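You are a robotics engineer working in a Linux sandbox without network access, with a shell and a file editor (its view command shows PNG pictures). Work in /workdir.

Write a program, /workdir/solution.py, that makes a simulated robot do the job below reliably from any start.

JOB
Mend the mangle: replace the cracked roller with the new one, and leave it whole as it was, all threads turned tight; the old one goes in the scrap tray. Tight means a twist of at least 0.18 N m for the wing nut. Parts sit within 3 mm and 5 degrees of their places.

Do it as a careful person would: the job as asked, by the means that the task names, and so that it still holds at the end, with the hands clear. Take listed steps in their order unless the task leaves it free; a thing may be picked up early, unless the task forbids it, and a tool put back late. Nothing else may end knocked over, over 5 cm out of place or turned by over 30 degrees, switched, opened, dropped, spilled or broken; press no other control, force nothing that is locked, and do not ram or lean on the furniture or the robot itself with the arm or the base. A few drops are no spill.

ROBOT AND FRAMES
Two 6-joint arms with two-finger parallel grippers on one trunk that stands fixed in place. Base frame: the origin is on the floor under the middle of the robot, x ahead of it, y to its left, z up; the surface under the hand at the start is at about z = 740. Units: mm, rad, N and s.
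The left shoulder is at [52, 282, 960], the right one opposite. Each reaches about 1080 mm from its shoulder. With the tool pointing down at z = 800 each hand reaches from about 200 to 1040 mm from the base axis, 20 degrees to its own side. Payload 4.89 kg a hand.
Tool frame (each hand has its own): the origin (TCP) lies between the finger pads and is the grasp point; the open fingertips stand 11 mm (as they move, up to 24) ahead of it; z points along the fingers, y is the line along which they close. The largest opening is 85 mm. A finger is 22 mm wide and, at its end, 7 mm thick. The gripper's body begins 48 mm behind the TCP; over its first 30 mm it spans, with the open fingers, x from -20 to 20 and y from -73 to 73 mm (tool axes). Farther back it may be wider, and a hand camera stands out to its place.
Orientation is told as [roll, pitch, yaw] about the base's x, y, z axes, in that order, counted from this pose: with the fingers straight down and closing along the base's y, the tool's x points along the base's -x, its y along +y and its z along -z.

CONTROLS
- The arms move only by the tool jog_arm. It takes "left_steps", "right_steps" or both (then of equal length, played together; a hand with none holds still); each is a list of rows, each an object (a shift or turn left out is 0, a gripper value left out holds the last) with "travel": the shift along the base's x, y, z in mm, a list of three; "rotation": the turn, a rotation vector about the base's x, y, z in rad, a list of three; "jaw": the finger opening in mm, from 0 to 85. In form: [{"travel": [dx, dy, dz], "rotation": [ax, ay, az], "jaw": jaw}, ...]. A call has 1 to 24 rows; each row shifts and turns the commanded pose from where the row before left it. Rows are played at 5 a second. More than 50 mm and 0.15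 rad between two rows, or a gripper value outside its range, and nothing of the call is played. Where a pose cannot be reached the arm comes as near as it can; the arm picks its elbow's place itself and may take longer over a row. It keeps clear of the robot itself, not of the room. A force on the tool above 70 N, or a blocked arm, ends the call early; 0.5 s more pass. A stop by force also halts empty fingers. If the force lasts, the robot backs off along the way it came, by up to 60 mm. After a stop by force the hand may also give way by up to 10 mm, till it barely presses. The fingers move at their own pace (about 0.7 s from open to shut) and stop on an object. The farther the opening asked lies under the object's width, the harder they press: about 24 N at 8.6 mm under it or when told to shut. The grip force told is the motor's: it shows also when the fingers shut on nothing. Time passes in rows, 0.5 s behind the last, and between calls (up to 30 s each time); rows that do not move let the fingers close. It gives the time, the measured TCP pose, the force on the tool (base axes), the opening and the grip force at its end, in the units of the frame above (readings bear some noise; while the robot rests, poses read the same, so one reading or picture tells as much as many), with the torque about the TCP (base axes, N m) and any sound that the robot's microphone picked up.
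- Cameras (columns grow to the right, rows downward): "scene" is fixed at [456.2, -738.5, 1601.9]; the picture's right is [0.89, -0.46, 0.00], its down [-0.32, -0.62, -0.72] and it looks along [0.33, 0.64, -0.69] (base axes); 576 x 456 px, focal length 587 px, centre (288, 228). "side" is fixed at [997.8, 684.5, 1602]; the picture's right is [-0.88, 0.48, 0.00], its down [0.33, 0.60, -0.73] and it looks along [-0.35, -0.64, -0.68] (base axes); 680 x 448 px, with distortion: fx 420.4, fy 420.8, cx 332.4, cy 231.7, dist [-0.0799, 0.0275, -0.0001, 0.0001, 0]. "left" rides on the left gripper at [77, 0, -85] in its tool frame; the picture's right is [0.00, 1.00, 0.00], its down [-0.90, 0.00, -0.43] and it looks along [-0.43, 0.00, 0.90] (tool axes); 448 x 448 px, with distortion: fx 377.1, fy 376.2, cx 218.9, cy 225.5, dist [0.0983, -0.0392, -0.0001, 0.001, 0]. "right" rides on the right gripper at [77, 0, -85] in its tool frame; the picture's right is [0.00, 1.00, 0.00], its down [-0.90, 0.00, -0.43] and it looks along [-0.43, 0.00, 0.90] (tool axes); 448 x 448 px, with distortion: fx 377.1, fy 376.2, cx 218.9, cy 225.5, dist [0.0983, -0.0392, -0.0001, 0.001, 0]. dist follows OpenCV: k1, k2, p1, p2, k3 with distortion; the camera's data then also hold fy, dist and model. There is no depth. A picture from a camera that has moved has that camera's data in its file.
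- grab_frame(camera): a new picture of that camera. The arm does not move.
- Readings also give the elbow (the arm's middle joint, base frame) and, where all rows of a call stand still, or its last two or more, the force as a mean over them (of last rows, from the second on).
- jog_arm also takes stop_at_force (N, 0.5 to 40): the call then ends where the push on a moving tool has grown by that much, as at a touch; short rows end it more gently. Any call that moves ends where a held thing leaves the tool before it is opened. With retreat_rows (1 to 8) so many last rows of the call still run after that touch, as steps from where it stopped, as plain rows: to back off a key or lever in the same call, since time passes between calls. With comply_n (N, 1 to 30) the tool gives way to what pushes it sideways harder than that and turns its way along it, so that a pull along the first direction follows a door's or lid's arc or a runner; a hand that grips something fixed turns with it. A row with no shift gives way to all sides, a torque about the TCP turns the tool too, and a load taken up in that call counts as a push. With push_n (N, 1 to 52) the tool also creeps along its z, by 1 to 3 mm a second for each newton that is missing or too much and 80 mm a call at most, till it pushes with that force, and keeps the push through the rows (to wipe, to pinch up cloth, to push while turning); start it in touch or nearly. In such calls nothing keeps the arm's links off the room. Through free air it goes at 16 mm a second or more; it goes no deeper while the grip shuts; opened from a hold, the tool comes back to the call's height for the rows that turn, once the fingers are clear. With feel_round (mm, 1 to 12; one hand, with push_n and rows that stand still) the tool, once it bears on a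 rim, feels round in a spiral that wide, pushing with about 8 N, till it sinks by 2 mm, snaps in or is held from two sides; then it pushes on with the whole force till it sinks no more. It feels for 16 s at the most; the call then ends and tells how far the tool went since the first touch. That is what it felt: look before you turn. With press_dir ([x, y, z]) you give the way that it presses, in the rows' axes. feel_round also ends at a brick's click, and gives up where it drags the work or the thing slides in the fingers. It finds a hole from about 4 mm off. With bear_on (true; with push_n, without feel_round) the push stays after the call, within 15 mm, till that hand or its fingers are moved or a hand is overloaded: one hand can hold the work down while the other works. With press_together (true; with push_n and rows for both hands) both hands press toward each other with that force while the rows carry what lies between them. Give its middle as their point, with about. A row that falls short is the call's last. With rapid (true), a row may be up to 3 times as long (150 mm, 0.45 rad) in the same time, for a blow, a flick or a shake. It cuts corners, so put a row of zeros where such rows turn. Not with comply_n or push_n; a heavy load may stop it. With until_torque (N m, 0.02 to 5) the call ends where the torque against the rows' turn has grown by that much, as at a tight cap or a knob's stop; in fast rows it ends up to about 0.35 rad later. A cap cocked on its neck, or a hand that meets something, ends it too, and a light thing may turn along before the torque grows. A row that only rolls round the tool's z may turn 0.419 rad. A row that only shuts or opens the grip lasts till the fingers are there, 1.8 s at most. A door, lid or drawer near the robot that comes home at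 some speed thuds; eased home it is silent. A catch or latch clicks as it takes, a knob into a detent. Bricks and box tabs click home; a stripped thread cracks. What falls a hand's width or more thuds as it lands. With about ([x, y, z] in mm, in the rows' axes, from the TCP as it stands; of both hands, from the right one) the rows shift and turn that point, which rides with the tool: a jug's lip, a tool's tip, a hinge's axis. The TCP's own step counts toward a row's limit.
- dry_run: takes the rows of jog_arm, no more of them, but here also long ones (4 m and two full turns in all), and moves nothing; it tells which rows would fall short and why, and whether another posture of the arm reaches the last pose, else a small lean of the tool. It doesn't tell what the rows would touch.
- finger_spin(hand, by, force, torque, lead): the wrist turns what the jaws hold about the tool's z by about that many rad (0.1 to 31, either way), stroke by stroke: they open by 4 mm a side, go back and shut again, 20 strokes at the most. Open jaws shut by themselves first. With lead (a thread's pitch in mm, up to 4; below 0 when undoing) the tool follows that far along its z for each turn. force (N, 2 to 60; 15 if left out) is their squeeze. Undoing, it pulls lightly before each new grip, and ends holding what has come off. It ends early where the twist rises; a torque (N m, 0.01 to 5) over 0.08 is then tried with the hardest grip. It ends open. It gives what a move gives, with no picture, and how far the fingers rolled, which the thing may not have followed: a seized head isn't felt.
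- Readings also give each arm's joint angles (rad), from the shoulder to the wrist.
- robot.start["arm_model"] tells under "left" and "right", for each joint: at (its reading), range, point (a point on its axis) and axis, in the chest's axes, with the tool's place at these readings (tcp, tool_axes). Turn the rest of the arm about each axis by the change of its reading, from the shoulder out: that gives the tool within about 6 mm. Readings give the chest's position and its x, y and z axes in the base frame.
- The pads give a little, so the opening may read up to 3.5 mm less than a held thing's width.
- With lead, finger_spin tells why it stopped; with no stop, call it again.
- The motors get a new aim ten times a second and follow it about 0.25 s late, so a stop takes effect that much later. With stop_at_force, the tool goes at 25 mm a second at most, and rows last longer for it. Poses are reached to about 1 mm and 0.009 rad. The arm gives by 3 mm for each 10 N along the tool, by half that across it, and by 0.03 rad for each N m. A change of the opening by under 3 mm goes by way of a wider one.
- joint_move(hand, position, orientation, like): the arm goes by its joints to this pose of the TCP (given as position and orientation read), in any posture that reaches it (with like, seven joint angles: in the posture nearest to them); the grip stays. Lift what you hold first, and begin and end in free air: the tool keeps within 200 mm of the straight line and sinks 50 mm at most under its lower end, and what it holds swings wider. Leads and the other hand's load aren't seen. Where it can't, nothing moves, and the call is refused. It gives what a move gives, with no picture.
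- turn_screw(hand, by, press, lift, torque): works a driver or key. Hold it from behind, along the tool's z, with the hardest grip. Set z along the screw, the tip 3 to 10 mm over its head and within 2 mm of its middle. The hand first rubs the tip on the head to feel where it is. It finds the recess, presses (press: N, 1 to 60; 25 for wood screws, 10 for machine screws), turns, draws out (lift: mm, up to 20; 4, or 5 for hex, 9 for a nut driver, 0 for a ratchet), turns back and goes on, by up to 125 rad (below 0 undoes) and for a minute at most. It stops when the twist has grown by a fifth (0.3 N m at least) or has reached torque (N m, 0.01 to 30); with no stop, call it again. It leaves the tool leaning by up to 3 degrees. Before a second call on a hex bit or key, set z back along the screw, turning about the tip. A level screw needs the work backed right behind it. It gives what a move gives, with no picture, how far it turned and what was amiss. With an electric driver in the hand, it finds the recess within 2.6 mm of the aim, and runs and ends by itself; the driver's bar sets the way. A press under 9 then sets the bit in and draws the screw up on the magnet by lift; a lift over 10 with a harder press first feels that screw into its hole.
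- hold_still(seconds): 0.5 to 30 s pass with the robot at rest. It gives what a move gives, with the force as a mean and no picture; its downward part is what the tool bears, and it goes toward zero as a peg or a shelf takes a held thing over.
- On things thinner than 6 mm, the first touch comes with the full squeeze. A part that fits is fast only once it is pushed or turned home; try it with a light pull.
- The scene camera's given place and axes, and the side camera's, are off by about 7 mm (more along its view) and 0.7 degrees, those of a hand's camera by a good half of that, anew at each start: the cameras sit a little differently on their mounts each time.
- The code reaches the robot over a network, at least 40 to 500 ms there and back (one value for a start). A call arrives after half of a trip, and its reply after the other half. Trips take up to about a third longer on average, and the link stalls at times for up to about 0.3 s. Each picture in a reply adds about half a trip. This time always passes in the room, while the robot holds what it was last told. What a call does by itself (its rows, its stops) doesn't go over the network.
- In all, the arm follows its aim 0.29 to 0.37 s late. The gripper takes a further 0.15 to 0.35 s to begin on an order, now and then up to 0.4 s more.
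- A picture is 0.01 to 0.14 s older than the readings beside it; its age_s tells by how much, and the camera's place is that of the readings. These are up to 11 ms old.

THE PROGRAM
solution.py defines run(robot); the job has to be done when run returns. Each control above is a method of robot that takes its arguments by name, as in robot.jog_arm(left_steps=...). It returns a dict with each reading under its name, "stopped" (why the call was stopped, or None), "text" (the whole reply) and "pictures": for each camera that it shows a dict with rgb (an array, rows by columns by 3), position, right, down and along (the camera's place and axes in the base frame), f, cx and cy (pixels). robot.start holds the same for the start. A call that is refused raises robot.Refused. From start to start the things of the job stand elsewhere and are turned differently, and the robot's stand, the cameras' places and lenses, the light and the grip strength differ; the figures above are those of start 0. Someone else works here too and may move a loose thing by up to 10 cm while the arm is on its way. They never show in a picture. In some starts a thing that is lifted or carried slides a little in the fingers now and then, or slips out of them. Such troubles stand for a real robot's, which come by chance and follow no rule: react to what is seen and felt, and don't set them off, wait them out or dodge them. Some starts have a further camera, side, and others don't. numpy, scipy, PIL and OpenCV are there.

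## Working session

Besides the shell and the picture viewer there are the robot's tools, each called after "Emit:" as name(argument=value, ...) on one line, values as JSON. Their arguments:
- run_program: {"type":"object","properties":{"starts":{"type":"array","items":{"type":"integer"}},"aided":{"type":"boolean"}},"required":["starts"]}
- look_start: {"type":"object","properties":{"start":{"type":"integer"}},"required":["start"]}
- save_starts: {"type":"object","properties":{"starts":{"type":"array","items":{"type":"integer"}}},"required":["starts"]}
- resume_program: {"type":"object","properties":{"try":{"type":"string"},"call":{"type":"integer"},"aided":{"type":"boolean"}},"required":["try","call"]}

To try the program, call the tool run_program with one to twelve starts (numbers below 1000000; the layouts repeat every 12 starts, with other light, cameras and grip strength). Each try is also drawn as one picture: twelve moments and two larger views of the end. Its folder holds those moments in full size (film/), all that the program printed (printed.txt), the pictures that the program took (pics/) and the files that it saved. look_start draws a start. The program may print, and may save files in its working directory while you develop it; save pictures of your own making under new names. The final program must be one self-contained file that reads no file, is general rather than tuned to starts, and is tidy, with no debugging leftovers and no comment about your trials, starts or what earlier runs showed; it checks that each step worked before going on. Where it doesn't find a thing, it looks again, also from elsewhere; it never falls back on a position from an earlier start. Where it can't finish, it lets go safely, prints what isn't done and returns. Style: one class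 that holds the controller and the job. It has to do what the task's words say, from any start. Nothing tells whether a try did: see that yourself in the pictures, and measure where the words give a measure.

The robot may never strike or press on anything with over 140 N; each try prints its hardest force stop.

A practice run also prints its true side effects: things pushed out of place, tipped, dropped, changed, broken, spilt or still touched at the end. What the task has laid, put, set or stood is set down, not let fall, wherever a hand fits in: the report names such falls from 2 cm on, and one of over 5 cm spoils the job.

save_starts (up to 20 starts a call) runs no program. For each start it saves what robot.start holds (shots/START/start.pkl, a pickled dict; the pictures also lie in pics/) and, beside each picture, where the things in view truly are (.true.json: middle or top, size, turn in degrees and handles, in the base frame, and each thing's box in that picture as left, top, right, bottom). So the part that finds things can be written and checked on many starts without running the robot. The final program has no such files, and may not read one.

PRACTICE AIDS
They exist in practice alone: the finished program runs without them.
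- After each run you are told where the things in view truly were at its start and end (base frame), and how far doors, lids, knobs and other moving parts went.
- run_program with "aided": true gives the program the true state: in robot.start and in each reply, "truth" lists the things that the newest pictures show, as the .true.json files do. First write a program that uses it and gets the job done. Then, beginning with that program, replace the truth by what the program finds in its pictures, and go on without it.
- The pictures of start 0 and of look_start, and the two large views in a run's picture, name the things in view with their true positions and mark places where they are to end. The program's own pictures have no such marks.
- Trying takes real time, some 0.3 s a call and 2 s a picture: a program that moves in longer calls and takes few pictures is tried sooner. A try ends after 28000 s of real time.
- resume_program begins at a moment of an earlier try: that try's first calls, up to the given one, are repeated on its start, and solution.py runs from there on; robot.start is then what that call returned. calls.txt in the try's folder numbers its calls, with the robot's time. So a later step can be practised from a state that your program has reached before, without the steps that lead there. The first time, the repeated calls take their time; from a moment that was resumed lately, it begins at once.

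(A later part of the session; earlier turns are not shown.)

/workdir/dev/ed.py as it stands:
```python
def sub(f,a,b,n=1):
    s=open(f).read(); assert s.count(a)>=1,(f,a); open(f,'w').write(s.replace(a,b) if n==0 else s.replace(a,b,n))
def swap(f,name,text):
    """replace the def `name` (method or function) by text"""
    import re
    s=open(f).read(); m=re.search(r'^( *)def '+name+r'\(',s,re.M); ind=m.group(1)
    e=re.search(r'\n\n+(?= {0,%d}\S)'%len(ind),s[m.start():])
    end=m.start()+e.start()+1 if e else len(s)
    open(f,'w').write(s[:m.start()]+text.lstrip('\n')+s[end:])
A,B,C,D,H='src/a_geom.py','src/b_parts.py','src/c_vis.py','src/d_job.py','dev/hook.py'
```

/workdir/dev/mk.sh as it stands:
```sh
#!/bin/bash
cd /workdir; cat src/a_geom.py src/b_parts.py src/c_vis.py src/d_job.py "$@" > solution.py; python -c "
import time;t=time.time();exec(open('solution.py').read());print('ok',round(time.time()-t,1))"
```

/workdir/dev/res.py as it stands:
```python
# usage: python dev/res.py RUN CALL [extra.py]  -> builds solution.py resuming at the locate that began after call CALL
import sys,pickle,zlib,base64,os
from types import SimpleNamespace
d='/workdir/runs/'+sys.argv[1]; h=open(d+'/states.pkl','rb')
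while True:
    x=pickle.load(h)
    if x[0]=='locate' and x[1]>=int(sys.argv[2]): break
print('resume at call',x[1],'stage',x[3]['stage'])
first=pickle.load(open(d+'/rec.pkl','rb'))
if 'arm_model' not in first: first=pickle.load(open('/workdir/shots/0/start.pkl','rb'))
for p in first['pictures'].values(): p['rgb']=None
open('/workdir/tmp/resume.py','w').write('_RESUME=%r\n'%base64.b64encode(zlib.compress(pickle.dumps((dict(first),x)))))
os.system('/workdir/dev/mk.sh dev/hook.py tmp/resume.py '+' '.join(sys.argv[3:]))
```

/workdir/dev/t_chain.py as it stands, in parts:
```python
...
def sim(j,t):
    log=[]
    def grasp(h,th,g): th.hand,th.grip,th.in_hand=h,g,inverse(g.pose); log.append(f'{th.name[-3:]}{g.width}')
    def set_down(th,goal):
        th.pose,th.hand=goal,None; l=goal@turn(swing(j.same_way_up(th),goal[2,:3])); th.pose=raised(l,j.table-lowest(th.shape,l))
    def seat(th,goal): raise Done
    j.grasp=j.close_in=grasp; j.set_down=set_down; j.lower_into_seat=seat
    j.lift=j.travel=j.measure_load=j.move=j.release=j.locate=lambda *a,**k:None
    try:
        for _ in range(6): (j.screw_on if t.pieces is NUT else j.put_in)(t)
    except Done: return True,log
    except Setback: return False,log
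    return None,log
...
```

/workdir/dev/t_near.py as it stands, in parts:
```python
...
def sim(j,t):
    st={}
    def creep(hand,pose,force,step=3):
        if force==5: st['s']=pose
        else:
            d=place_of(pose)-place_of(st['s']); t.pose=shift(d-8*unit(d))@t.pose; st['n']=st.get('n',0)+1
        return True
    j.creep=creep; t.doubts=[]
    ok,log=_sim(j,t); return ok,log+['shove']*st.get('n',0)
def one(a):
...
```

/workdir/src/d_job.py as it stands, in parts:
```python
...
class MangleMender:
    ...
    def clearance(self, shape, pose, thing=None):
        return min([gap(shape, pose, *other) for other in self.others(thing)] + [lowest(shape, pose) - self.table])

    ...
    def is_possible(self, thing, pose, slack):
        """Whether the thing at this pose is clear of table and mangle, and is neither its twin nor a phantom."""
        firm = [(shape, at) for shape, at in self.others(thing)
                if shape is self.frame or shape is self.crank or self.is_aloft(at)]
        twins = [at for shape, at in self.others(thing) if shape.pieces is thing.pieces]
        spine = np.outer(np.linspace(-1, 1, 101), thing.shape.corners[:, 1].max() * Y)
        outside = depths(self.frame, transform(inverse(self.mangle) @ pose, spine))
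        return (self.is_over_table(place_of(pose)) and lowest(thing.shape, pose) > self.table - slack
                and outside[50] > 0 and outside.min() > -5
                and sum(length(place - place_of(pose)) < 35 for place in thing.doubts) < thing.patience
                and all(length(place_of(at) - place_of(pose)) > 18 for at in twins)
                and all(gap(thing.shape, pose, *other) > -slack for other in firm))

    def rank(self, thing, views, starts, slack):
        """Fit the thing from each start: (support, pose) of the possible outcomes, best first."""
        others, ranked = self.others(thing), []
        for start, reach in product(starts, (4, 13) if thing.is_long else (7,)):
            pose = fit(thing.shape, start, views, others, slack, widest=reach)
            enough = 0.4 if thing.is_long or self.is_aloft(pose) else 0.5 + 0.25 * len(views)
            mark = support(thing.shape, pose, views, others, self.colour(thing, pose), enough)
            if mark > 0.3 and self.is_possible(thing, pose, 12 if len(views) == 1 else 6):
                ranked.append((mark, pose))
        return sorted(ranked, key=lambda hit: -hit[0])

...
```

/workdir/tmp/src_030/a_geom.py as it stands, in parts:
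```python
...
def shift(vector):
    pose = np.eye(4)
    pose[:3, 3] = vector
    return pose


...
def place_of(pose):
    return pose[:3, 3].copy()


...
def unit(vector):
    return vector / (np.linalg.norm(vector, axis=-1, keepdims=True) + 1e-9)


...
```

```bash
cd /workdir && head -60 runs/032_start129/log.txt | cut -c1-200; python dev/res.py 031_start129 1090
```

```text
== 0s c149 p24 cpu0 see_to wing nut take_off
      rank p25 1 [(0.56, [822, -173, 755], 12), (0.51, [824, -174, 755], 9), (0.46, [821, -161, 757], 11)]
      rank p26 2 [(0.46, [823, -173, 755], 27), (0.46, [824, -172, 752], 34), (0.45, [826, -171, 749], 31)]
      rank p27 3 [(0.46, [823, -173, 751], 12), (0.45, [828, -173, 751], 7), (0.42, [824, -175, 752], 26)]
      rank p28 1 [(0.47, [739, -14, 751], 3), (0.45, [738, 5, 751], 4), (0.42, [736, -5, 751], 174)]
      rank p29 2 [(0.52, [743, -26, 758], 8), (0.49, [739, -16, 757], 15), (0.48, [739, -13, 754], 10)]
      rank p30 3 [(0.5, [739, -17, 756], 13), (0.49, [745, 2, 757], 158), (0.49, [740, -14, 755], 18)]
    319s c168 p30 cpu13 locate wing nut [739.4, -17.0, 755.5] yaw90.4 tilt12.5  sup 0.17
== 319s c168 p30 cpu13 see_to wing nut take_off
      rank p31 1 [(0.62, [725, 262, 942], 0)]
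    327s c172 p31 cpu13 locate wing nut [726.0, 261.9, 942.3] yaw91.0 tilt0.0  sup 0.62
    327s c174 p31 cpu13 plan wing nut ('left', 4, '[726.0, 261.9, 969.6] yaw-179.0 tilt180.0', '->', '[620.0, 560.0, 778.4] yaw-180.0 tilt180.0')
    332s c176 p32 cpu14 confirm wing nut [726.0, 261.9, 942.2] yaw90.3 tilt0.0  sup 0.81
    339s c181 p33 cpu14 confirm wing nut [726.0, 261.9, 942.2] yaw90.2 tilt0.0  sup 0.74
    342s c183 p33 cpu14 close_in wing nut [726.0, 261.9, 942.2] yaw90.2 tilt0.0 
      stop 228 left stopped in row 3 (left hand): the force on the tool changed by as much as was asked; the c [] [726.2, 262.0, 975.1] op 4.1 F [-1.4, -0.1, -0.1]
      stop 232 left stopped in row 3 (left hand): the force on the tool changed by as much as was asked; the c [] [726.1, 261.9, 975.1] op 3.8 F [0.0, 0.7, 0.6]
      stop 234 left stopped in row 3 (left hand): the force on the tool changed by as much as was asked; the c [] [726.2, 262.2, 975.7] op 3.8 F [-0.8, -0.2, -0.1]
      stop 238 left stopped in row 3 (left hand): the force on the tool changed by as much as was asked; the c [] [726.0, 261.2, 975.1] op 4.0 F [-0.2, -1.1, 0.2]
    470s c240 p33 cpu14 unscrew wing nut [726.3, 261.7, 956.7] yaw87.7 tilt0.6 
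    471s c241 p33 cpu14 lift wing nut [726.3, 261.6, 964.3] yaw87.7 tilt0.6 
      stop 243 left stopped in row 14 (left hand): the force on the tool changed by as much as was asked; the  [] [618.8, 560.3, 777.7] op 4.0 F [-0.2, -0.6, 0.4]
    483s c245 p33 cpu14 set_down wing nut [618.9, 560.3, 750.4] yaw90.0 tilt0.2 
      rank p34 1 [(0.57, [619, 560, 750], 1)]
      rank p34 1 [(0.57, [619, 560, 750], 1), (0.57, [619, 560, 750], 1), (0.37, [621, 560, 754], 176)]
      rank p35 2 [(0.53, [619, 560, 751], 3), (0.52, [619, 559, 750], 0), (0.52, [619, 560, 751], 1)]
      rank p36 3 []
      rank p37 1 [(0.54, [628, 627, 751], 2), (0.33, [628, 626, 751], 4)]
      rank p38 2 [(0.53, [628, 627, 750], 1), (0.53, [628, 627, 750], 1), (0.45, [627, 627, 753], 14)]
      rank p39 3 [(0.58, [628, 627, 750], 1), (0.58, [628, 627, 750], 1), (0.44, [628, 627, 751], 16)]
    510s c264 p39 cpu22 locate wing nut [628.1, 627.0, 751.1] yaw81.7 tilt0.0  sup 0.22
== 510s c264 p39 cpu22 see_to top bar take_off
      rank p40 1 [(0.88, [744, 150, 923], 2), (0.72, [743, 150, 924], 4)]
    518s c268 p40 cpu23 locate top bar [744.0, 149.7, 923.2] yaw90.0 tilt2.1  sup 0.72
    518s c270 p40 cpu24 plan top bar ('left', 54, '[743.5, 149.8, 938.2] yaw-0.0 tilt177.9', '->', '[480.0, 150.0, 763.1] yaw0.0 tilt180.0')
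    522s c272 p41 cpu24 confirm top bar [744.1, 149.7, 923.2] yaw90.1 tilt2.3  sup 0.86
    527s c275 p42 cpu24 confirm top bar [744.1, 149.7, 923.4] yaw90.1 tilt2.2  sup 0.88
    531s c277 p42 cpu24 close_in top bar [744.1, 149.7, 923.4] yaw90.1 tilt2.2 
    533s c278 p42 cpu24 lift top bar [744.0, 148.9, 963.6] yaw90.0 tilt2.0 
      stop 280 left stopped in row 14 (left hand): the force on the tool changed by as much as was asked; the  [] [479.4, 150.0, 764.0] op 54.2 F [0.9, -1.3, 0.0]
    544s c282 p42 cpu24 set_down top bar [479.4, 150.0, 749.0] yaw90.0 tilt0.1 
      rank p43 1 [(0.92, [480, 150, 748], 1), (0.92, [480, 150, 748], 1)]
    549s c286 p43 cpu24 locate top bar [479.6, 149.6, 748.1] yaw90.1 tilt0.0  sup 0.92
== 549s c286 p43 cpu24 see_to leaf spring take_off
      rank p44 1 [(0.63, [744, 150, 902], 2), (0.63, [744, 150, 902], 2)]
    551s c289 p44 cpu24 locate leaf spring [743.6, 150.4, 902.1] yaw89.8 tilt1.9  sup 0.63
    551s c291 p44 cpu25 plan leaf spring ('left', 22, '[743.0, 150.6, 923.1] yaw-0.2 tilt178.1', '->', '[590.0, 150.0, 774.1] yaw0.0 tilt180.0')
    555s c293 p45 cpu25 confirm leaf spring [744.0, 150.3, 901.7] yaw89.9 tilt1.6  sup 0.63
    562s c298 p46 cpu25 confirm leaf spring [744.0, 150.7, 902.0] yaw90.0 tilt0.8  sup 0.85
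    565s c300 p46 cpu25 close_in leaf spring [744.0, 150.7, 902.0] yaw90.0 tilt0.8 
    568s c301 p46 cpu25 lift leaf spring [744.0, 150.6, 943.0] yaw90.2 tilt0.8 
      stop 303 left stopped in row 14 (left hand): the force on the tool changed by as much as was asked; the  [] [590.7, 150.6, 775.4] op 22.4 F [0.3, -0.8, 0.4]
    578s c305 p46 cpu25 set_down leaf spring [590.8, 150.4, 754.4] yaw90.0 tilt0.7 
      rank p47 1 [(0.73, [590, 150, 754], 1), (0.73, [590, 150, 754], 1)]
    583s c309 p47 cpu26 locate leaf spring [590.0, 150.2, 753.1] yaw89.8 tilt0.0  sup 0.73
== 583s c309 p47 cpu26 see_to bearing block take_off
      rank p48 1 [(0.52, [743, 38, 870], 1)]
      rank p48 1 [(0.52, [745, 37, 869], 4), (0.43, [711, 156, 933], 87), (0.42, [711, 120, 933], 75)]
      rank p49 2 [(0.57, [744, 37, 869], 2), (0.57, [744, 37, 869], 2)]
      rank p50 3 [(0.6, [744, 38, 870], 2)]
ok 0.9
resume at call 1090 stage 13
```

```bash
cd /workdir && awk '/see_to wing nut screw_on/{n++} n>=2' runs/032_start129/log.txt | grep -B1 -E "locate|SETBACK|make_room|set_down" | grep -v "^--" | grep -v "plan .*None" | cut -c1-170 | head -70
```

```text
      rank p122 1 [(0.86, [883, -162, 765], 1), (0.86, [883, -162, 765], 1)]
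    1310s c726 p122 cpu87 locate wing nut [856.8, -280.4, 751.0] yaw89.4 tilt97.0  sup 0.86
      rank p123 1 [(0.86, [883, -163, 765], 0), (0.85, [883, -163, 765], 0)]
    1327s c738 p123 cpu98 locate cracked roller [882.5, -163.0, 764.9] yaw90.7 tilt0.0  sup 0.85
      stop 756 right stopped in row 12 (right hand): the force on the tool changed by as much as was asked; the [] [539.9, 150.5, 785.5] op 40.4 F [0.0, 0.1, -4.3]
    1370s c758 p125 cpu101 set_down cracked roller [539.9, 150.5, 766.5] yaw89.9 tilt0.1 
    1370s c758 p125 cpu101 make_room wing nut [856.8, -280.4, 751.0] yaw89.4 tilt97.0 
      rank p126 1 [(0.66, [856, -281, 751], 97)]
    1376s c762 p126 cpu101 locate wing nut [855.6, -280.6, 751.0] yaw89.9 tilt97.0  sup 0.66
    1382s c771 p126 cpu115 shove wing nut [855.6, -280.6, 751.0] yaw89.9 tilt97.0 
  SETBACK 1382s c771 p126 cpu115 make_room wing nut there is no way to take hold of the wing nut
      rank p127 1 [(0.67, [856, -281, 751], 97)]
    1397s c774 p127 cpu116 locate wing nut [856.1, -280.7, 751.0] yaw89.2 tilt97.0  sup 0.67
    1403s c783 p127 cpu128 shove wing nut [856.1, -280.7, 751.0] yaw89.2 tilt97.0 
  SETBACK 1403s c783 p127 cpu128 make_room wing nut there is no way to take hold of the wing nut
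      rank p228 1 [(0.67, [856, -280, 751], 97)]
    2017s c1131 p228 cpu301 locate wing nut [855.9, -280.4, 751.0] yaw89.3 tilt97.0  sup 0.67
    2024s c1141 p228 cpu311 shove wing nut [855.9, -280.4, 751.0] yaw89.3 tilt97.0 
  SETBACK 2024s c1141 p228 cpu311 make_room wing nut there is no way to take hold of the wing nut
      rank p229 1 [(0.68, [856, -280, 751], 97)]
    2035s c1144 p229 cpu311 locate wing nut [856.1, -280.1, 751.0] yaw88.6 tilt97.0  sup 0.68
    2040s c1153 p229 cpu320 shove wing nut [856.1, -280.1, 751.0] yaw88.6 tilt97.0 
  SETBACK 2040s c1153 p229 cpu320 make_room wing nut there is no way to take hold of the wing nut
      rank p230 1 [(0.7, [856, -280, 751], 97)]
    2051s c1156 p230 cpu320 locate wing nut [855.8, -280.3, 751.0] yaw89.3 tilt97.0  sup 0.70
    2057s c1166 p230 cpu331 shove wing nut [855.8, -280.3, 751.0] yaw89.3 tilt97.0 
  SETBACK 2057s c1166 p230 cpu331 make_room wing nut there is no way to take hold of the wing nut
      rank p231 1 [(0.67, [856, -280, 751], 97)]
    2069s c1169 p231 cpu332 locate wing nut [856.0, -280.3, 751.0] yaw89.3 tilt97.0  sup 0.67
    2075s c1178 p231 cpu342 shove wing nut [856.0, -280.3, 751.0] yaw89.3 tilt97.0 
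  SETBACK 2075s c1178 p231 cpu342 make_room wing nut there is no way to take hold of the wing nut
      rank p318 3 [(0.53, [1007, -116, 776], 9), (0.51, [1012, -116, 762], 17), (0.51, [1014, -115, 788], 11)]
    2568s c1472 p318 cpu472 locate wing nut [1006.8, -115.8, 776.5] yaw2.1 tilt9.2  sup 0.24
    2568s c1474 p318 cpu473 plan wing nut ('right', 17, '[998.9, -118.0, 794.7] yaw105.0 tilt155.8', '->', '[635.0, -201.2, 770.5] yaw102.7 tilt165.0')
  SETBACK 2584s c1479 p319 cpu473 confirm wing nut the wing nut is no longer where it was
      rank p329 2 [(0.69, [1049, -18, 763], 23), (0.66, [1046, -18, 766], 3), (0.66, [1042, -17, 771], 3)]
    2649s c1516 p329 cpu489 locate wing nut [1048.9, -17.7, 763.1] yaw-8.5 tilt22.9  sup 0.32
    2649s c1516 p329 cpu490 shove wing nut [1048.9, -17.7, 763.1] yaw-8.5 tilt22.9 
  SETBACK 2649s c1516 p329 cpu490 make_room wing nut there is no way to take hold of the wing nut
      rank p421 3 [(0.51, [1044, 122, 754], 154), (0.5, [1041, 122, 756], 176), (0.5, [1041, 122, 756], 176)]
    3222s c1851 p421 cpu623 locate wing nut [1043.9, 121.9, 754.0] yaw-28.9 tilt154.1  sup 0.35
    3229s c1864 p421 cpu626 shove wing nut [1043.9, 121.9, 754.0] yaw-28.9 tilt154.1 
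  SETBACK 3229s c1864 p421 cpu626 make_room wing nut there is no way to take hold of the wing nut
      rank p541 2 [(0.74, [873, -161, 741], 4), (0.69, [873, -160, 742], 4), (0.68, [873, -160, 742], 5)]
    4023s c2301 p541 cpu824 locate wing nut [855.7, -281.0, 751.0] yaw-93.8 tilt97.0  sup 0.19
      stop 2328 right stopped in row 13 (right hand): the force on the tool changed by as much as was asked; the [] [647.0, -192.1, 766.2] op 17.3 F [-0.2, 1.1, 1.4]
    4081s c2330 p543 cpu837 set_down wing nut [640.9, -199.8, 747.3] yaw-90.1 tilt96.8 
    4081s c2330 p543 cpu837 make_room wing nut [640.9, -199.8, 747.3] yaw-90.1 tilt96.8 
      rank p546 3 [(0.57, [646, -202, 747], 98), (0.57, [646, -202, 747], 98), (0.54, [646, -202, 747], 99)]
    4097s c2340 p546 cpu843 locate wing nut [646.2, -202.4, 747.0] yaw-88.0 tilt97.0  sup 0.20
      stop 2354 right stopped in row 14 (right hand): the force on the tool changed by as much as was asked; the [] [621.7, -200.9, 764.3] op 37.5 F [1.5, 0.2, 0.4]
    4126s c2356 p548 cpu844 set_down wing nut [639.7, -200.7, 751.3] yaw-89.7 tilt0.4 
      rank p550 2 [(0.68, [639, -201, 751], 1), (0.68, [639, -201, 751], 1), (0.58, [640, -200, 750], 10)]
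    4136s c2363 p550 cpu848 locate wing nut [639.4, -200.8, 751.1] yaw-105.0 tilt0.0  sup 0.18
      rank p555 1 [(0.63, [762, 38, 943], 1)]
    4317s c2451 p555 cpu850 locate wing nut [762.0, 37.9, 942.7] yaw-97.3 tilt0.0  sup 0.63
      rank p557 2 [(0.81, [540, 152, 760], 5), (0.81, [540, 152, 761], 2), (0.81, [540, 152, 760], 7)]
    4325s c2457 p557 cpu853 locate cracked roller [539.8, 151.8, 760.9] yaw89.9 tilt0.0  sup 0.06
      rank p558 1 [(0.75, [872, -161, 741], 2), (0.74, [872, -161, 741], 2)]
    4332s c2461 p558 cpu853 locate scrap tray [872.1, -161.0, 739.9] yaw90.1 tilt0.0  sup 0.75
      stop 2478 right stopped in row 14 (right hand): the force on the tool changed by as much as was asked; the [] [872.1, -160.2, 775.7] op 40.2 F [0.7, -0.6, -3.1]
    4374s c2480 p560 cpu854 set_down cracked roller [872.1, -160.2, 765.7] yaw90.3 tilt0.2 
      rank p561 1 [(0.84, [871, -161, 766], 0), (0.83, [871, -161, 766], 0)]
    4379s c2484 p561 cpu855 locate cracked roller [871.0, -160.7, 764.9] yaw90.5 tilt0.0  sup 0.83
      rank p562 1 [(0.74, [872, -161, 741], 2), (0.73, [872, -161, 741], 2)]
    4381s c2487 p562 cpu855 locate scrap tray [872.0, -160.8, 739.9] yaw90.1 tilt0.0  sup 0.73
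```

```bash
cd /workdir && cat > /tmp/e.py <<'E'
exec(open('dev/ed.py').read())
sub(D,"self.is_possible(thing, pose, 12 if len(views) == 1 else 6)","self.is_possible(thing, pose, 12 if len(views) == 1 else min(6, 3 * thing.cell))")
sub(D,'''                and outside[50] > 0 and outside.min() > -5
''','''                and outside[50] > 0 and outside.min() > -5
                and (thing.is_long or self.clearance(thing.shape, pose, thing) < slack + 10)
''')
sub(D,"Whether the thing at this pose is clear of table and mangle, and is neither its twin nor a phantom.","Whether the thing at this pose neither floats nor sinks into table or mangle, and is no twin or phantom.")
E
python /tmp/e.py; awk 'length>120{print FILENAME": "FNR}' src/*.py; OMP_NUM_THREADS=1 timeout 570 python dev/t_chain.py 40 2 3 5 6 7; dev/mk.sh dev/hook.py
```

```text
new roller 40 of 40 grips Counter({1: 38, 2: 2}) max s 1
bearing block 40 of 40 grips Counter({2: 21, 3: 9, 1: 8, 4: 2}) max s 20
ok 0.7
multiprocessing.pool.RemoteTraceback: 
"""
Traceback (most recent call last):
  File "/workdir/dev/t_chain.py", line 33, in one
    at=transform(inverse(j.mangle),c)[:2].round(); P=t.pose; t0=time.time(); ok,log=sim(j,t)
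                                                                                    ~~~^^^^^
  File "/workdir/dev/t_chain.py", line 19, in sim
    for _ in range(6): (j.screw_on if t.pieces is NUT else j.put_in)(t)
                       ~~~~~~~~~~~~~~~~~~~~~~~~~~~~~~~~~~~~~~~~~~~~~^^^
  File "<string>", line 932, in put_in
  File "<string>", line 975, in set_upright
  File "<string>", line 1073, in make_room
  File "<string>", line 1050, in shove
  File "<string>", line 235, in creep
  File "<string>", line 208, in play
AttributeError: 'types.SimpleNamespace' object has no attribute 'jog_arm'
"""

The above exception was the direct cause of the following exception:

Traceback (most recent call last):
  File "/workdir/dev/t_chain.py", line 39, in <module>
    R=Pool(2).map(one,[(k,idx) for k in range(n)])
AttributeError: 'types.SimpleNamespace' object has no attribute 'jog_arm'
```

```bash
cd /workdir && cat > /tmp/e.py <<'E'
exec(open('dev/ed.py').read())
sub('dev/t_chain.py',"    j.grasp=j.close_in=grasp;",'''    st={}
    def creep(hand,pose,force,step=3):
        if force==5: st['s']=pose
        else: d=place_of(pose)-place_of(st['s']); t.pose=shift(d-8*unit(d))@t.pose; log.append('shove')
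        return True
    j.creep=creep; t.doubts=[]
    j.grasp=j.close_in=grasp;''')
E
python /tmp/e.py; OMP_NUM_THREADS=1 timeout 570 python dev/t_chain.py 40 5 6 7
```

```text
leaf spring 38 of 40 grips Counter({3: 29, 1: 6, 2: 2, 4: 1}) max s 7
    False 7 39 [-21. -60.] [772.7, -110.5, 766.2] yaw50.0 tilt98.0 [] 5s
    False 36 38 [-13.   1.] [780.8, 51.1, 767.4] yaw-126.0 tilt180.0 [] 7s
top bar 32 of 40 grips Counter({3: 25, 1: 5, 4: 1, 2: 1}) max s 45
    None 2 39 [-377.  396.] [416.6, 345.8, 747.7] yaw98.0 tilt180.0 ['bar54', 'bar54', 'bar54', 'bar54', 'bar54', 'bar54'] 45s
    None 6 38 [ 171. -562.] [964.3, -512.1, 748.2] yaw-130.0 tilt180.0 ['bar54', 'bar54', 'bar54', 'bar54', 'bar54', 'bar54'] 40s
    None 7 39 [-52. 295.] [741.8, 244.6, 747.7] yaw114.0 tilt180.0 ['bar54', 'bar54', 'bar54', 'bar54', 'bar54', 'bar54'] 43s
    None 8 44 [-106. -509.] [588.0, -358.6, 746.8] yaw142.0 tilt180.0 ['bar54', 'bar54', 'bar54', 'bar54', 'bar54', 'bar54'] 38s
    False 15 24 [212. 160.] [956.1, 160.5, 747.9] yaw-118.0 tilt0.0 [] 1s
    None 19 45 [-140.  148.] [603.5, 297.8, 747.7] yaw-150.0 tilt180.0 ['bar54', 'bar54', 'bar54', 'bar54', 'bar54', 'bar54'] 43s
    False 30 24 [271.  36.] [1014.5, 36.5, 766.7] yaw162.0 tilt90.0 [] 5s
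    None 39 45 [ -4. 419.] [739.6, 568.9, 747.7] yaw-166.0 tilt180.0 ['bar54', 'bar54', 'bar54', 'bar54', 'bar54', 'bar54'] 42s
wing nut 39 of 40 grips Counter({4: 16, 3: 9, 2: 9, 1: 5}) max s 30
    False 1 38 [47. 73.] [841.1, 122.5, 761.5] yaw-120.0 tilt97.0 [] 27s
```

Emit:
run_program(starts=[132,133,134,135,136,137,138,139,140,141,142,143])

```text
start 132: the program ran to its end; ended at 1623 s after 881 calls; force stops 0; side effects: none; picture: runs/033_start132/film.png
truly, at the start (base frame, mm): new roller middle [727.0, 363.0, 765.0], turned 6.0 degrees; bearing block middle [744.0, 112.0, 870.0], turned -90.0 degrees; bearing block middle [744.0, -112.0, 870.0], turned -90.0 degrees; leaf spring middle [744.0, 0.0, 902.0], turned -90.0 degrees; top bar middle [744.0, 0.0, 923.0], turned -90.0 degrees; wing nut middle [726.0, 112.0, 942.0], turned -90.0 degrees; wing nut middle [762.0, -112.0, 942.0], turned -90.0 degrees; cracked roller middle [744.0, 0.0, 843.0], turned -90.0 degrees; scrap top [874.0, -310.0, 744.0], turned -90.0 degrees
truly, at the end (base frame, mm): new roller middle [743.0, 1.0, 843.0], turned -90.0 degrees; bearing block middle [745.0, 112.0, 870.0], turned -90.0 degrees; bearing block middle [744.0, -112.0, 870.0], turned -90.0 degrees; leaf spring middle [744.0, -1.0, 902.0], turned -90.0 degrees; top bar middle [745.0, 0.0, 923.0], turned -90.0 degrees; wing nut middle [726.0, 112.0, 942.0], turned 41.0 degrees; wing nut middle [762.0, -112.0, 942.0], turned -112.0 degrees; cracked roller middle [872.0, -310.0, 765.0], turned -90.0 degrees; scrap top [874.0, -310.0, 744.0], turned -90.0 degrees
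truly, parts that move: mangle crank turns from 0 (shut) to 360 (open) degrees: 0 at the start, 0 to 0 on the way, 0 at the end
Setback: the wing nut slipped.
Setback: the bearing block slipped.
Setback: the top bar is no longer where it was.
Setback: the wing nut slipped.
Setback: the wing nut slipped.
The mangle is mended.

start 133: the program ran to its end; ended at 1484 s after 736 calls; force stops 0; side effects: none; picture: runs/033_start133/film.png
truly, at the start (base frame, mm): new roller middle [749.0, 163.0, 761.0], turned -20.0 degrees; bearing block middle [794.0, 62.0, 870.0], turned -90.0 degrees; bearing block middle [794.0, -162.0, 870.0], turned -90.0 degrees; leaf spring middle [794.0, -50.0, 902.0], turned -90.0 degrees; top bar middle [794.0, -50.0, 923.0], turned -90.0 degrees; wing nut middle [776.0, 62.0, 942.0], turned -90.0 degrees; wing nut middle [812.0, -162.0, 942.0], turned -90.0 degrees; cracked roller middle [794.0, -50.0, 843.0], turned -90.0 degrees; scrap top [924.0, -360.0, 744.0], turned -90.0 degrees
truly, at the end (base frame, mm): new roller middle [794.0, -50.0, 842.0], turned -90.0 degrees; bearing block middle [795.0, 63.0, 869.0], turned -90.0 degrees; bearing block middle [795.0, -161.0, 869.0], turned -90.0 degrees; leaf spring middle [794.0, -51.0, 901.0], turned -90.0 degrees; top bar middle [795.0, -49.0, 923.0], turned -90.0 degrees; wing nut middle [776.0, 62.0, 942.0], turned 31.0 degrees; wing nut middle [812.0, -162.0, 942.0], turned -117.0 degrees; cracked roller middle [922.0, -359.0, 765.0], turned -90.0 degrees; scrap top [924.0, -360.0, 744.0], turned -90.0 degrees
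truly, parts that move: mangle crank turns from 0 (shut) to 360 (open) degrees: 0 at the start, 0 to 0 on the way, 0 at the end
The mangle is mended.

start 134: the program ran to its end; ended at 1322 s after 718 calls; force stops 0; side effects: none; picture: runs/033_start134/film.png
truly, at the start (base frame, mm): new roller middle [718.0, 373.0, 761.0], turned 105.0 degrees; bearing block middle [794.0, 162.0, 870.0], turned -90.0 degrees; bearing block middle [794.0, -62.0, 870.0], turned -90.0 degrees; leaf spring middle [794.0, 50.0, 902.0], turned -90.0 degrees; top bar middle [794.0, 50.0, 923.0], turned -90.0 degrees; wing nut middle [776.0, 162.0, 942.0], turned -90.0 degrees; wing nut middle [812.0, -62.0, 942.0], turned -90.0 degrees; cracked roller middle [794.0, 50.0, 843.0], turned -90.0 degrees; scrap top [924.0, -260.0, 744.0], turned -90.0 degrees
truly, at the end (base frame, mm): new roller middle [794.0, 50.0, 843.0], turned 90.0 degrees; bearing block middle [794.0, 162.0, 870.0], turned -90.0 degrees; bearing block middle [795.0, -62.0, 870.0], turned -90.0 degrees; leaf spring middle [794.0, 50.0, 902.0], turned -90.0 degrees; top bar middle [793.0, 50.0, 923.0], turned -90.0 degrees; wing nut middle [776.0, 162.0, 942.0], turned 47.0 degrees; wing nut middle [812.0, -62.0, 942.0], turned -109.0 degrees; cracked roller middle [925.0, -260.0, 765.0], turned -90.0 degrees; scrap top [924.0, -260.0, 744.0], turned -90.0 degrees
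truly, parts that move: mangle crank turns from 0 (shut) to 360 (open) degrees: 0 at the start, 0 to 0 on the way, 0 at the end
Setback: the bearing block slipped.
Setback: the leaf spring is no longer where it was.
The mangle is mended.

start 135: the program ran to its end; ended at 1323 s after 703 calls; force stops 0; side effects: none; picture: runs/033_start135/film.png
truly, at the start (base frame, mm): new roller middle [1000.0, 303.0, 765.0], turned -24.0 degrees; bearing block middle [794.0, 62.0, 870.0], turned -90.0 degrees; bearing block middle [794.0, -162.0, 870.0], turned -90.0 degrees; leaf spring middle [794.0, -50.0, 902.0], turned -90.0 degrees; top bar middle [794.0, -50.0, 923.0], turned -90.0 degrees; wing nut middle [776.0, 62.0, 942.0], turned -90.0 degrees; wing nut middle [812.0, -162.0, 942.0], turned -90.0 degrees; cracked roller middle [794.0, -50.0, 843.0], turned -90.0 degrees; scrap top [924.0, -360.0, 744.0], turned -90.0 degrees
truly, at the end (base frame, mm): new roller middle [794.0, -51.0, 842.0], turned -90.0 degrees; bearing block middle [795.0, 62.0, 869.0], turned -90.0 degrees; bearing block middle [795.0, -163.0, 869.0], turned -90.0 degrees; leaf spring middle [794.0, -52.0, 901.0], turned -90.0 degrees; top bar middle [794.0, -49.0, 923.0], turned -90.0 degrees; wing nut middle [776.0, 62.0, 942.0], turned 38.0 degrees; wing nut middle [812.0, -162.0, 942.0], turned -112.0 degrees; cracked roller middle [923.0, -359.0, 765.0], turned -90.0 degrees; scrap top [924.0, -360.0, 744.0], turned -90.0 degrees
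truly, parts that move: mangle crank turns from 0 (shut) to 360 (open) degrees: 0 at the start, 0 to 0 on the way, 0 at the end
The mangle is mended.

start 136: the program ran to its end; ended at 1665 s after 840 calls; force stops 0; side effects: none; picture: runs/033_start136/film.png
truly, at the start (base frame, mm): new roller middle [941.0, 333.0, 761.0], turned -80.0 degrees; bearing block middle [744.0, 62.0, 870.0], turned -90.0 degrees; bearing block middle [744.0, -162.0, 870.0], turned -90.0 degrees; leaf spring middle [744.0, -50.0, 902.0], turned -90.0 degrees; top bar middle [744.0, -50.0, 923.0], turned -90.0 degrees; wing nut middle [726.0, 62.0, 942.0], turned -90.0 degrees; wing nut middle [762.0, -162.0, 942.0], turned -90.0 degrees; cracked roller middle [744.0, -50.0, 843.0], turned -90.0 degrees; scrap top [874.0, -360.0, 744.0], turned -90.0 degrees
truly, at the end (base frame, mm): new roller middle [744.0, -50.0, 842.0], turned -90.0 degrees; bearing block middle [745.0, -162.0, 869.0], turned -90.0 degrees; leaf spring middle [744.0, -52.0, 901.0], turned -90.0 degrees; top bar middle [743.0, -50.0, 923.0], turned -90.0 degrees; wing nut middle [726.0, 62.0, 942.0], turned 8.0 degrees; wing nut middle [762.0, -162.0, 942.0], turned -119.0 degrees; cracked roller middle [875.0, -360.0, 765.0], turned -90.0 degrees; scrap top [874.0, -360.0, 744.0], turned -90.0 degrees
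truly, parts that move: mangle crank turns from 0 (shut) to 360 (open) degrees: 0 at the start, 0 to 0 on the way, 0 at the end
Setback: the bearing block slipped.
Setback: the bearing block slipped.
Setback: the bearing block slipped.
Setback: the new roller is no longer where it was.
Setback: the bearing block slipped.
Setback: the wing nut slipped.
The mangle is mended.

start 137: the program ran to its end; ended at 1511 s after 742 calls; force stops 0; side effects: none; picture: runs/033_start137/film.png
truly, at the start (base frame, mm): new roller middle [850.0, 205.0, 761.0], turned -111.0 degrees; bearing block middle [694.0, 262.0, 870.0], turned -90.0 degrees; bearing block middle [694.0, 38.0, 870.0], turned -90.0 degrees; leaf spring middle [694.0, 150.0, 902.0], turned -90.0 degrees; top bar middle [694.0, 150.0, 923.0], turned -90.0 degrees; wing nut middle [676.0, 262.0, 942.0], turned -90.0 degrees; wing nut middle [712.0, 38.0, 942.0], turned -90.0 degrees; cracked roller middle [694.0, 150.0, 843.0], turned -90.0 degrees; scrap top [824.0, -160.0, 744.0], turned -90.0 degrees
truly, at the end (base frame, mm): new roller middle [693.0, 150.0, 842.0], turned -90.0 degrees; bearing block middle [694.0, 261.0, 869.0], turned -90.0 degrees; bearing block middle [695.0, 37.0, 869.0], turned -90.0 degrees; leaf spring middle [695.0, 151.0, 901.0], turned -90.0 degrees; top bar middle [694.0, 151.0, 923.0], turned -90.0 degrees; wing nut middle [676.0, 262.0, 942.0], turned 49.0 degrees; wing nut middle [712.0, 38.0, 942.0], turned -97.0 degrees; cracked roller middle [821.0, -161.0, 765.0], turned -90.0 degrees; scrap top [824.0, -160.0, 744.0], turned -90.0 degrees
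truly, parts that move: mangle crank turns from 0 (shut) to 360 (open) degrees: 0 at the start, 0 to 0 on the way, 0 at the end
Setback: the leaf spring is no longer where it was.
The mangle is mended.

start 138: the program ran to its end; ended at 3117 s after 1639 calls; force stops 0; side effects: mg scrap was pushed out of place; picture: runs/033_start138/film.png
truly, at the start (base frame, mm): new roller middle [724.0, 155.0, 761.0], turned 35.0 degrees; bearing block middle [794.0, 62.0, 870.0], turned -90.0 degrees; bearing block middle [794.0, -162.0, 870.0], turned -90.0 degrees; leaf spring middle [794.0, -50.0, 902.0], turned -90.0 degrees; top bar middle [794.0, -50.0, 923.0], turned -90.0 degrees; wing nut middle [776.0, 62.0, 942.0], turned -90.0 degrees; wing nut middle [812.0, -162.0, 942.0], turned -90.0 degrees; cracked roller middle [794.0, -50.0, 843.0], turned -90.0 degrees; scrap top [924.0, -360.0, 744.0], turned -90.0 degrees
truly, at the end (base frame, mm): new roller middle [795.0, -49.0, 842.0], turned 90.0 degrees; bearing block middle [794.0, 61.0, 869.0], turned -90.0 degrees; bearing block middle [794.0, -162.0, 869.0], turned -90.0 degrees; leaf spring middle [793.0, -50.0, 901.0], turned -90.0 degrees; top bar middle [795.0, -51.0, 923.0], turned -90.0 degrees; wing nut middle [776.0, 62.0, 942.0], turned -143.0 degrees; wing nut middle [675.0, -404.0, 751.0], turned 159.0 degrees; cracked roller middle [580.0, -141.0, 761.0], turned -90.0 degrees; scrap top [729.0, -369.0, 744.0], turned -61.0 degrees
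truly, parts that move: mangle crank turns from 0 (shut) to 360 (open) degrees: 0 at the start, -6.1 to 0 on the way, -6.1 at the end
Setback: the new roller slipped.
Setback: the new roller slipped.
Setback: the wing nut slipped.
Setback: the wing nut slipped.
Setback: something is in the way under the wing nut.
Setback: the wing nut slipped.
Setback: the wing nut is no longer where it was.
Setback: something is in the way at the wing nut.
Setback: something is in the way at the wing nut.
Setback: something is in the way at the wing nut.
Setback: something is in the way at the wing nut.
Setback: the wing nut is no longer where it was.
Setback: something is in the way at the wing nut.
Setback: something is in the way at the wing nut.
Stopped: the wing nut would not go where it should. Not done: screw on the wing nut; check the scrap tray.

start 139: the program ran to its end; ended at 1566 s after 723 calls; force stops 0; side effects: none; picture: runs/033_start139/film.png
truly, at the start (base frame, mm): new roller middle [754.0, 267.0, 761.0], turned 60.0 degrees; bearing block middle [594.0, 262.0, 870.0], turned -90.0 degrees; bearing block middle [594.0, 38.0, 870.0], turned -90.0 degrees; leaf spring middle [594.0, 150.0, 902.0], turned -90.0 degrees; top bar middle [594.0, 150.0, 923.0], turned -90.0 degrees; wing nut middle [576.0, 262.0, 942.0], turned -90.0 degrees; wing nut middle [612.0, 38.0, 942.0], turned -90.0 degrees; cracked roller middle [594.0, 150.0, 843.0], turned -90.0 degrees; scrap top [724.0, -160.0, 744.0], turned -90.0 degrees; mangle crank middle [594.0, 141.0, 798.0], turned to 0.0 degrees (shut 0.0, open 360.0)
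truly, at the end (base frame, mm): new roller middle [594.0, 150.0, 842.0], turned 90.0 degrees; bearing block middle [595.0, 262.0, 869.0], turned -90.0 degrees; bearing block middle [595.0, 38.0, 869.0], turned -90.0 degrees; leaf spring middle [594.0, 151.0, 901.0], turned -90.0 degrees; top bar middle [594.0, 150.0, 923.0], turned -90.0 degrees; wing nut middle [576.0, 262.0, 942.0], turned 52.0 degrees; wing nut middle [612.0, 38.0, 942.0], turned -99.0 degrees; cracked roller middle [722.0, -161.0, 765.0], turned -90.0 degrees; scrap top [724.0, -160.0, 744.0], turned -90.0 degrees
truly, parts that move: mangle crank turns from 0 (shut) to 360 (open) degrees: 0 at the start, 0 to 0 on the way, 0 at the end
Setback: the new roller is no longer where it was.
The mangle is mended.

start 140: the program ran to its end; ended at 1535 s after 761 calls; force stops 0; side effects: none; picture: runs/033_start140/film.png
truly, at the start (base frame, mm): new roller middle [693.0, 486.0, 761.0], turned -32.0 degrees; bearing block middle [694.0, 262.0, 870.0], turned -90.0 degrees; bearing block middle [694.0, 38.0, 870.0], turned -90.0 degrees; leaf spring middle [694.0, 150.0, 902.0], turned -90.0 degrees; top bar middle [694.0, 150.0, 923.0], turned -90.0 degrees; wing nut middle [676.0, 262.0, 942.0], turned -90.0 degrees; wing nut middle [712.0, 38.0, 942.0], turned -90.0 degrees; cracked roller middle [694.0, 150.0, 843.0], turned -90.0 degrees; scrap top [824.0, -160.0, 744.0], turned -90.0 degrees
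truly, at the end (base frame, mm): new roller middle [695.0, 149.0, 842.0], turned -90.0 degrees; bearing block middle [694.0, 262.0, 869.0], turned -90.0 degrees; bearing block middle [694.0, 38.0, 869.0], turned -90.0 degrees; top bar middle [694.0, 151.0, 923.0], turned -90.0 degrees; wing nut middle [676.0, 262.0, 942.0], turned 52.0 degrees; wing nut middle [712.0, 38.0, 942.0], turned -99.0 degrees; cracked roller middle [824.0, -160.0, 765.0], turned -90.0 degrees; scrap top [824.0, -160.0, 744.0], turned -90.0 degrees
truly, parts that move: mangle crank turns from 0 (shut) to 360 (open) degrees: 0 at the start, 0 to 0 on the way, 0 at the end
Setback: the bearing block slipped.
The mangle is mended.

start 141: the program ran to its end; ended at 1477 s after 735 calls; force stops 0; side effects: none; picture: runs/033_start141/film.png
truly, at the start (base frame, mm): new roller middle [776.0, 452.0, 764.0], turned -166.0 degrees; bearing block middle [744.0, 262.0, 870.0], turned -90.0 degrees; bearing block middle [744.0, 38.0, 870.0], turned -90.0 degrees; leaf spring middle [744.0, 150.0, 902.0], turned -90.0 degrees; top bar middle [744.0, 150.0, 923.0], turned -90.0 degrees; wing nut middle [726.0, 262.0, 942.0], turned -90.0 degrees; wing nut middle [762.0, 38.0, 942.0], turned -90.0 degrees; cracked roller middle [744.0, 150.0, 843.0], turned -90.0 degrees; scrap top [874.0, -160.0, 744.0], turned -90.0 degrees
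truly, at the end (base frame, mm): new roller middle [744.0, 151.0, 843.0], turned -90.0 degrees; bearing block middle [745.0, 262.0, 870.0], turned -90.0 degrees; top bar middle [745.0, 149.0, 923.0], turned -90.0 degrees; wing nut middle [726.0, 262.0, 942.0], turned 51.0 degrees; wing nut middle [762.0, 38.0, 942.0], turned -101.0 degrees; cracked roller middle [873.0, -160.0, 765.0], turned -90.0 degrees; scrap top [874.0, -160.0, 744.0], turned -90.0 degrees
truly, parts that move: mangle crank turns from 0 (shut) to 360 (open) degrees: 0 at the start, 0 to 0 on the way, 0 at the end
The mangle is mended.

start 142: the program ran to its end; ended at 1520 s after 738 calls; force stops 0; side effects: none; picture: runs/033_start142/film.png
truly, at the start (base frame, mm): new roller middle [880.0, 469.0, 764.0], turned 0.0 degrees; bearing block middle [794.0, 262.0, 870.0], turned -90.0 degrees; bearing block middle [794.0, 38.0, 870.0], turned -90.0 degrees; leaf spring middle [794.0, 150.0, 902.0], turned -90.0 degrees; top bar middle [794.0, 150.0, 923.0], turned -90.0 degrees; wing nut middle [776.0, 262.0, 942.0], turned -90.0 degrees; wing nut middle [812.0, 38.0, 942.0], turned -90.0 degrees; cracked roller middle [794.0, 150.0, 843.0], turned -90.0 degrees; scrap top [924.0, -160.0, 744.0], turned -90.0 degrees
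truly, at the end (base frame, mm): new roller middle [794.0, 151.0, 842.0], turned -90.0 degrees; bearing block middle [794.0, 263.0, 869.0], turned -90.0 degrees; bearing block middle [795.0, 39.0, 869.0], turned -90.0 degrees; top bar middle [794.0, 150.0, 923.0], turned -90.0 degrees; wing nut middle [776.0, 262.0, 942.0], turned 53.0 degrees; wing nut middle [812.0, 38.0, 942.0], turned 35.0 degrees; cracked roller middle [926.0, -163.0, 764.0], turned -88.0 degrees; scrap top [924.0, -160.0, 744.0], turned -90.0 degrees
truly, parts that move: mangle crank turns from 0 (shut) to 360 (open) degrees: 0 at the start, 0 to 0 on the way, 0 at the end
Setback: the bearing block is no longer where it was.
The mangle is mended.

start 143: the program ran to its end; ended at 1521 s after 723 calls; force stops 0; side effects: none; picture: runs/033_start143/film.png
truly, at the start (base frame, mm): new roller middle [817.0, 290.0, 760.0], turned 93.0 degrees; bearing block middle [744.0, 162.0, 870.0], turned -90.0 degrees; bearing block middle [744.0, -62.0, 870.0], turned -90.0 degrees; leaf spring middle [744.0, 50.0, 902.0], turned -90.0 degrees; top bar middle [744.0, 50.0, 923.0], turned -90.0 degrees; wing nut middle [726.0, 162.0, 942.0], turned -90.0 degrees; wing nut middle [762.0, -62.0, 942.0], turned -90.0 degrees; cracked roller middle [744.0, 50.0, 843.0], turned -90.0 degrees; scrap top [874.0, -260.0, 744.0], turned -90.0 degrees; mangle crank middle [744.0, 41.0, 798.0], turned to 0.0 degrees (shut 0.0, open 360.0)
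truly, at the end (base frame, mm): new roller middle [743.0, 50.0, 842.0], turned 90.0 degrees; bearing block middle [745.0, 162.0, 869.0], turned -90.0 degrees; bearing block middle [745.0, -62.0, 869.0], turned -90.0 degrees; leaf spring middle [745.0, 51.0, 901.0], turned -90.0 degrees; top bar middle [743.0, 49.0, 923.0], turned -90.0 degrees; wing nut middle [726.0, 162.0, 942.0], turned -134.0 degrees; wing nut middle [762.0, -62.0, 942.0], turned -112.0 degrees; cracked roller middle [874.0, -261.0, 765.0], turned -90.0 degrees; scrap top [874.0, -260.0, 744.0], turned -90.0 degrees
truly, parts that move: mangle crank turns from 0 (shut) to 360 (open) degrees: 0 at the start, 0 to 0 on the way, 0 at the end
The mangle is mended.
```

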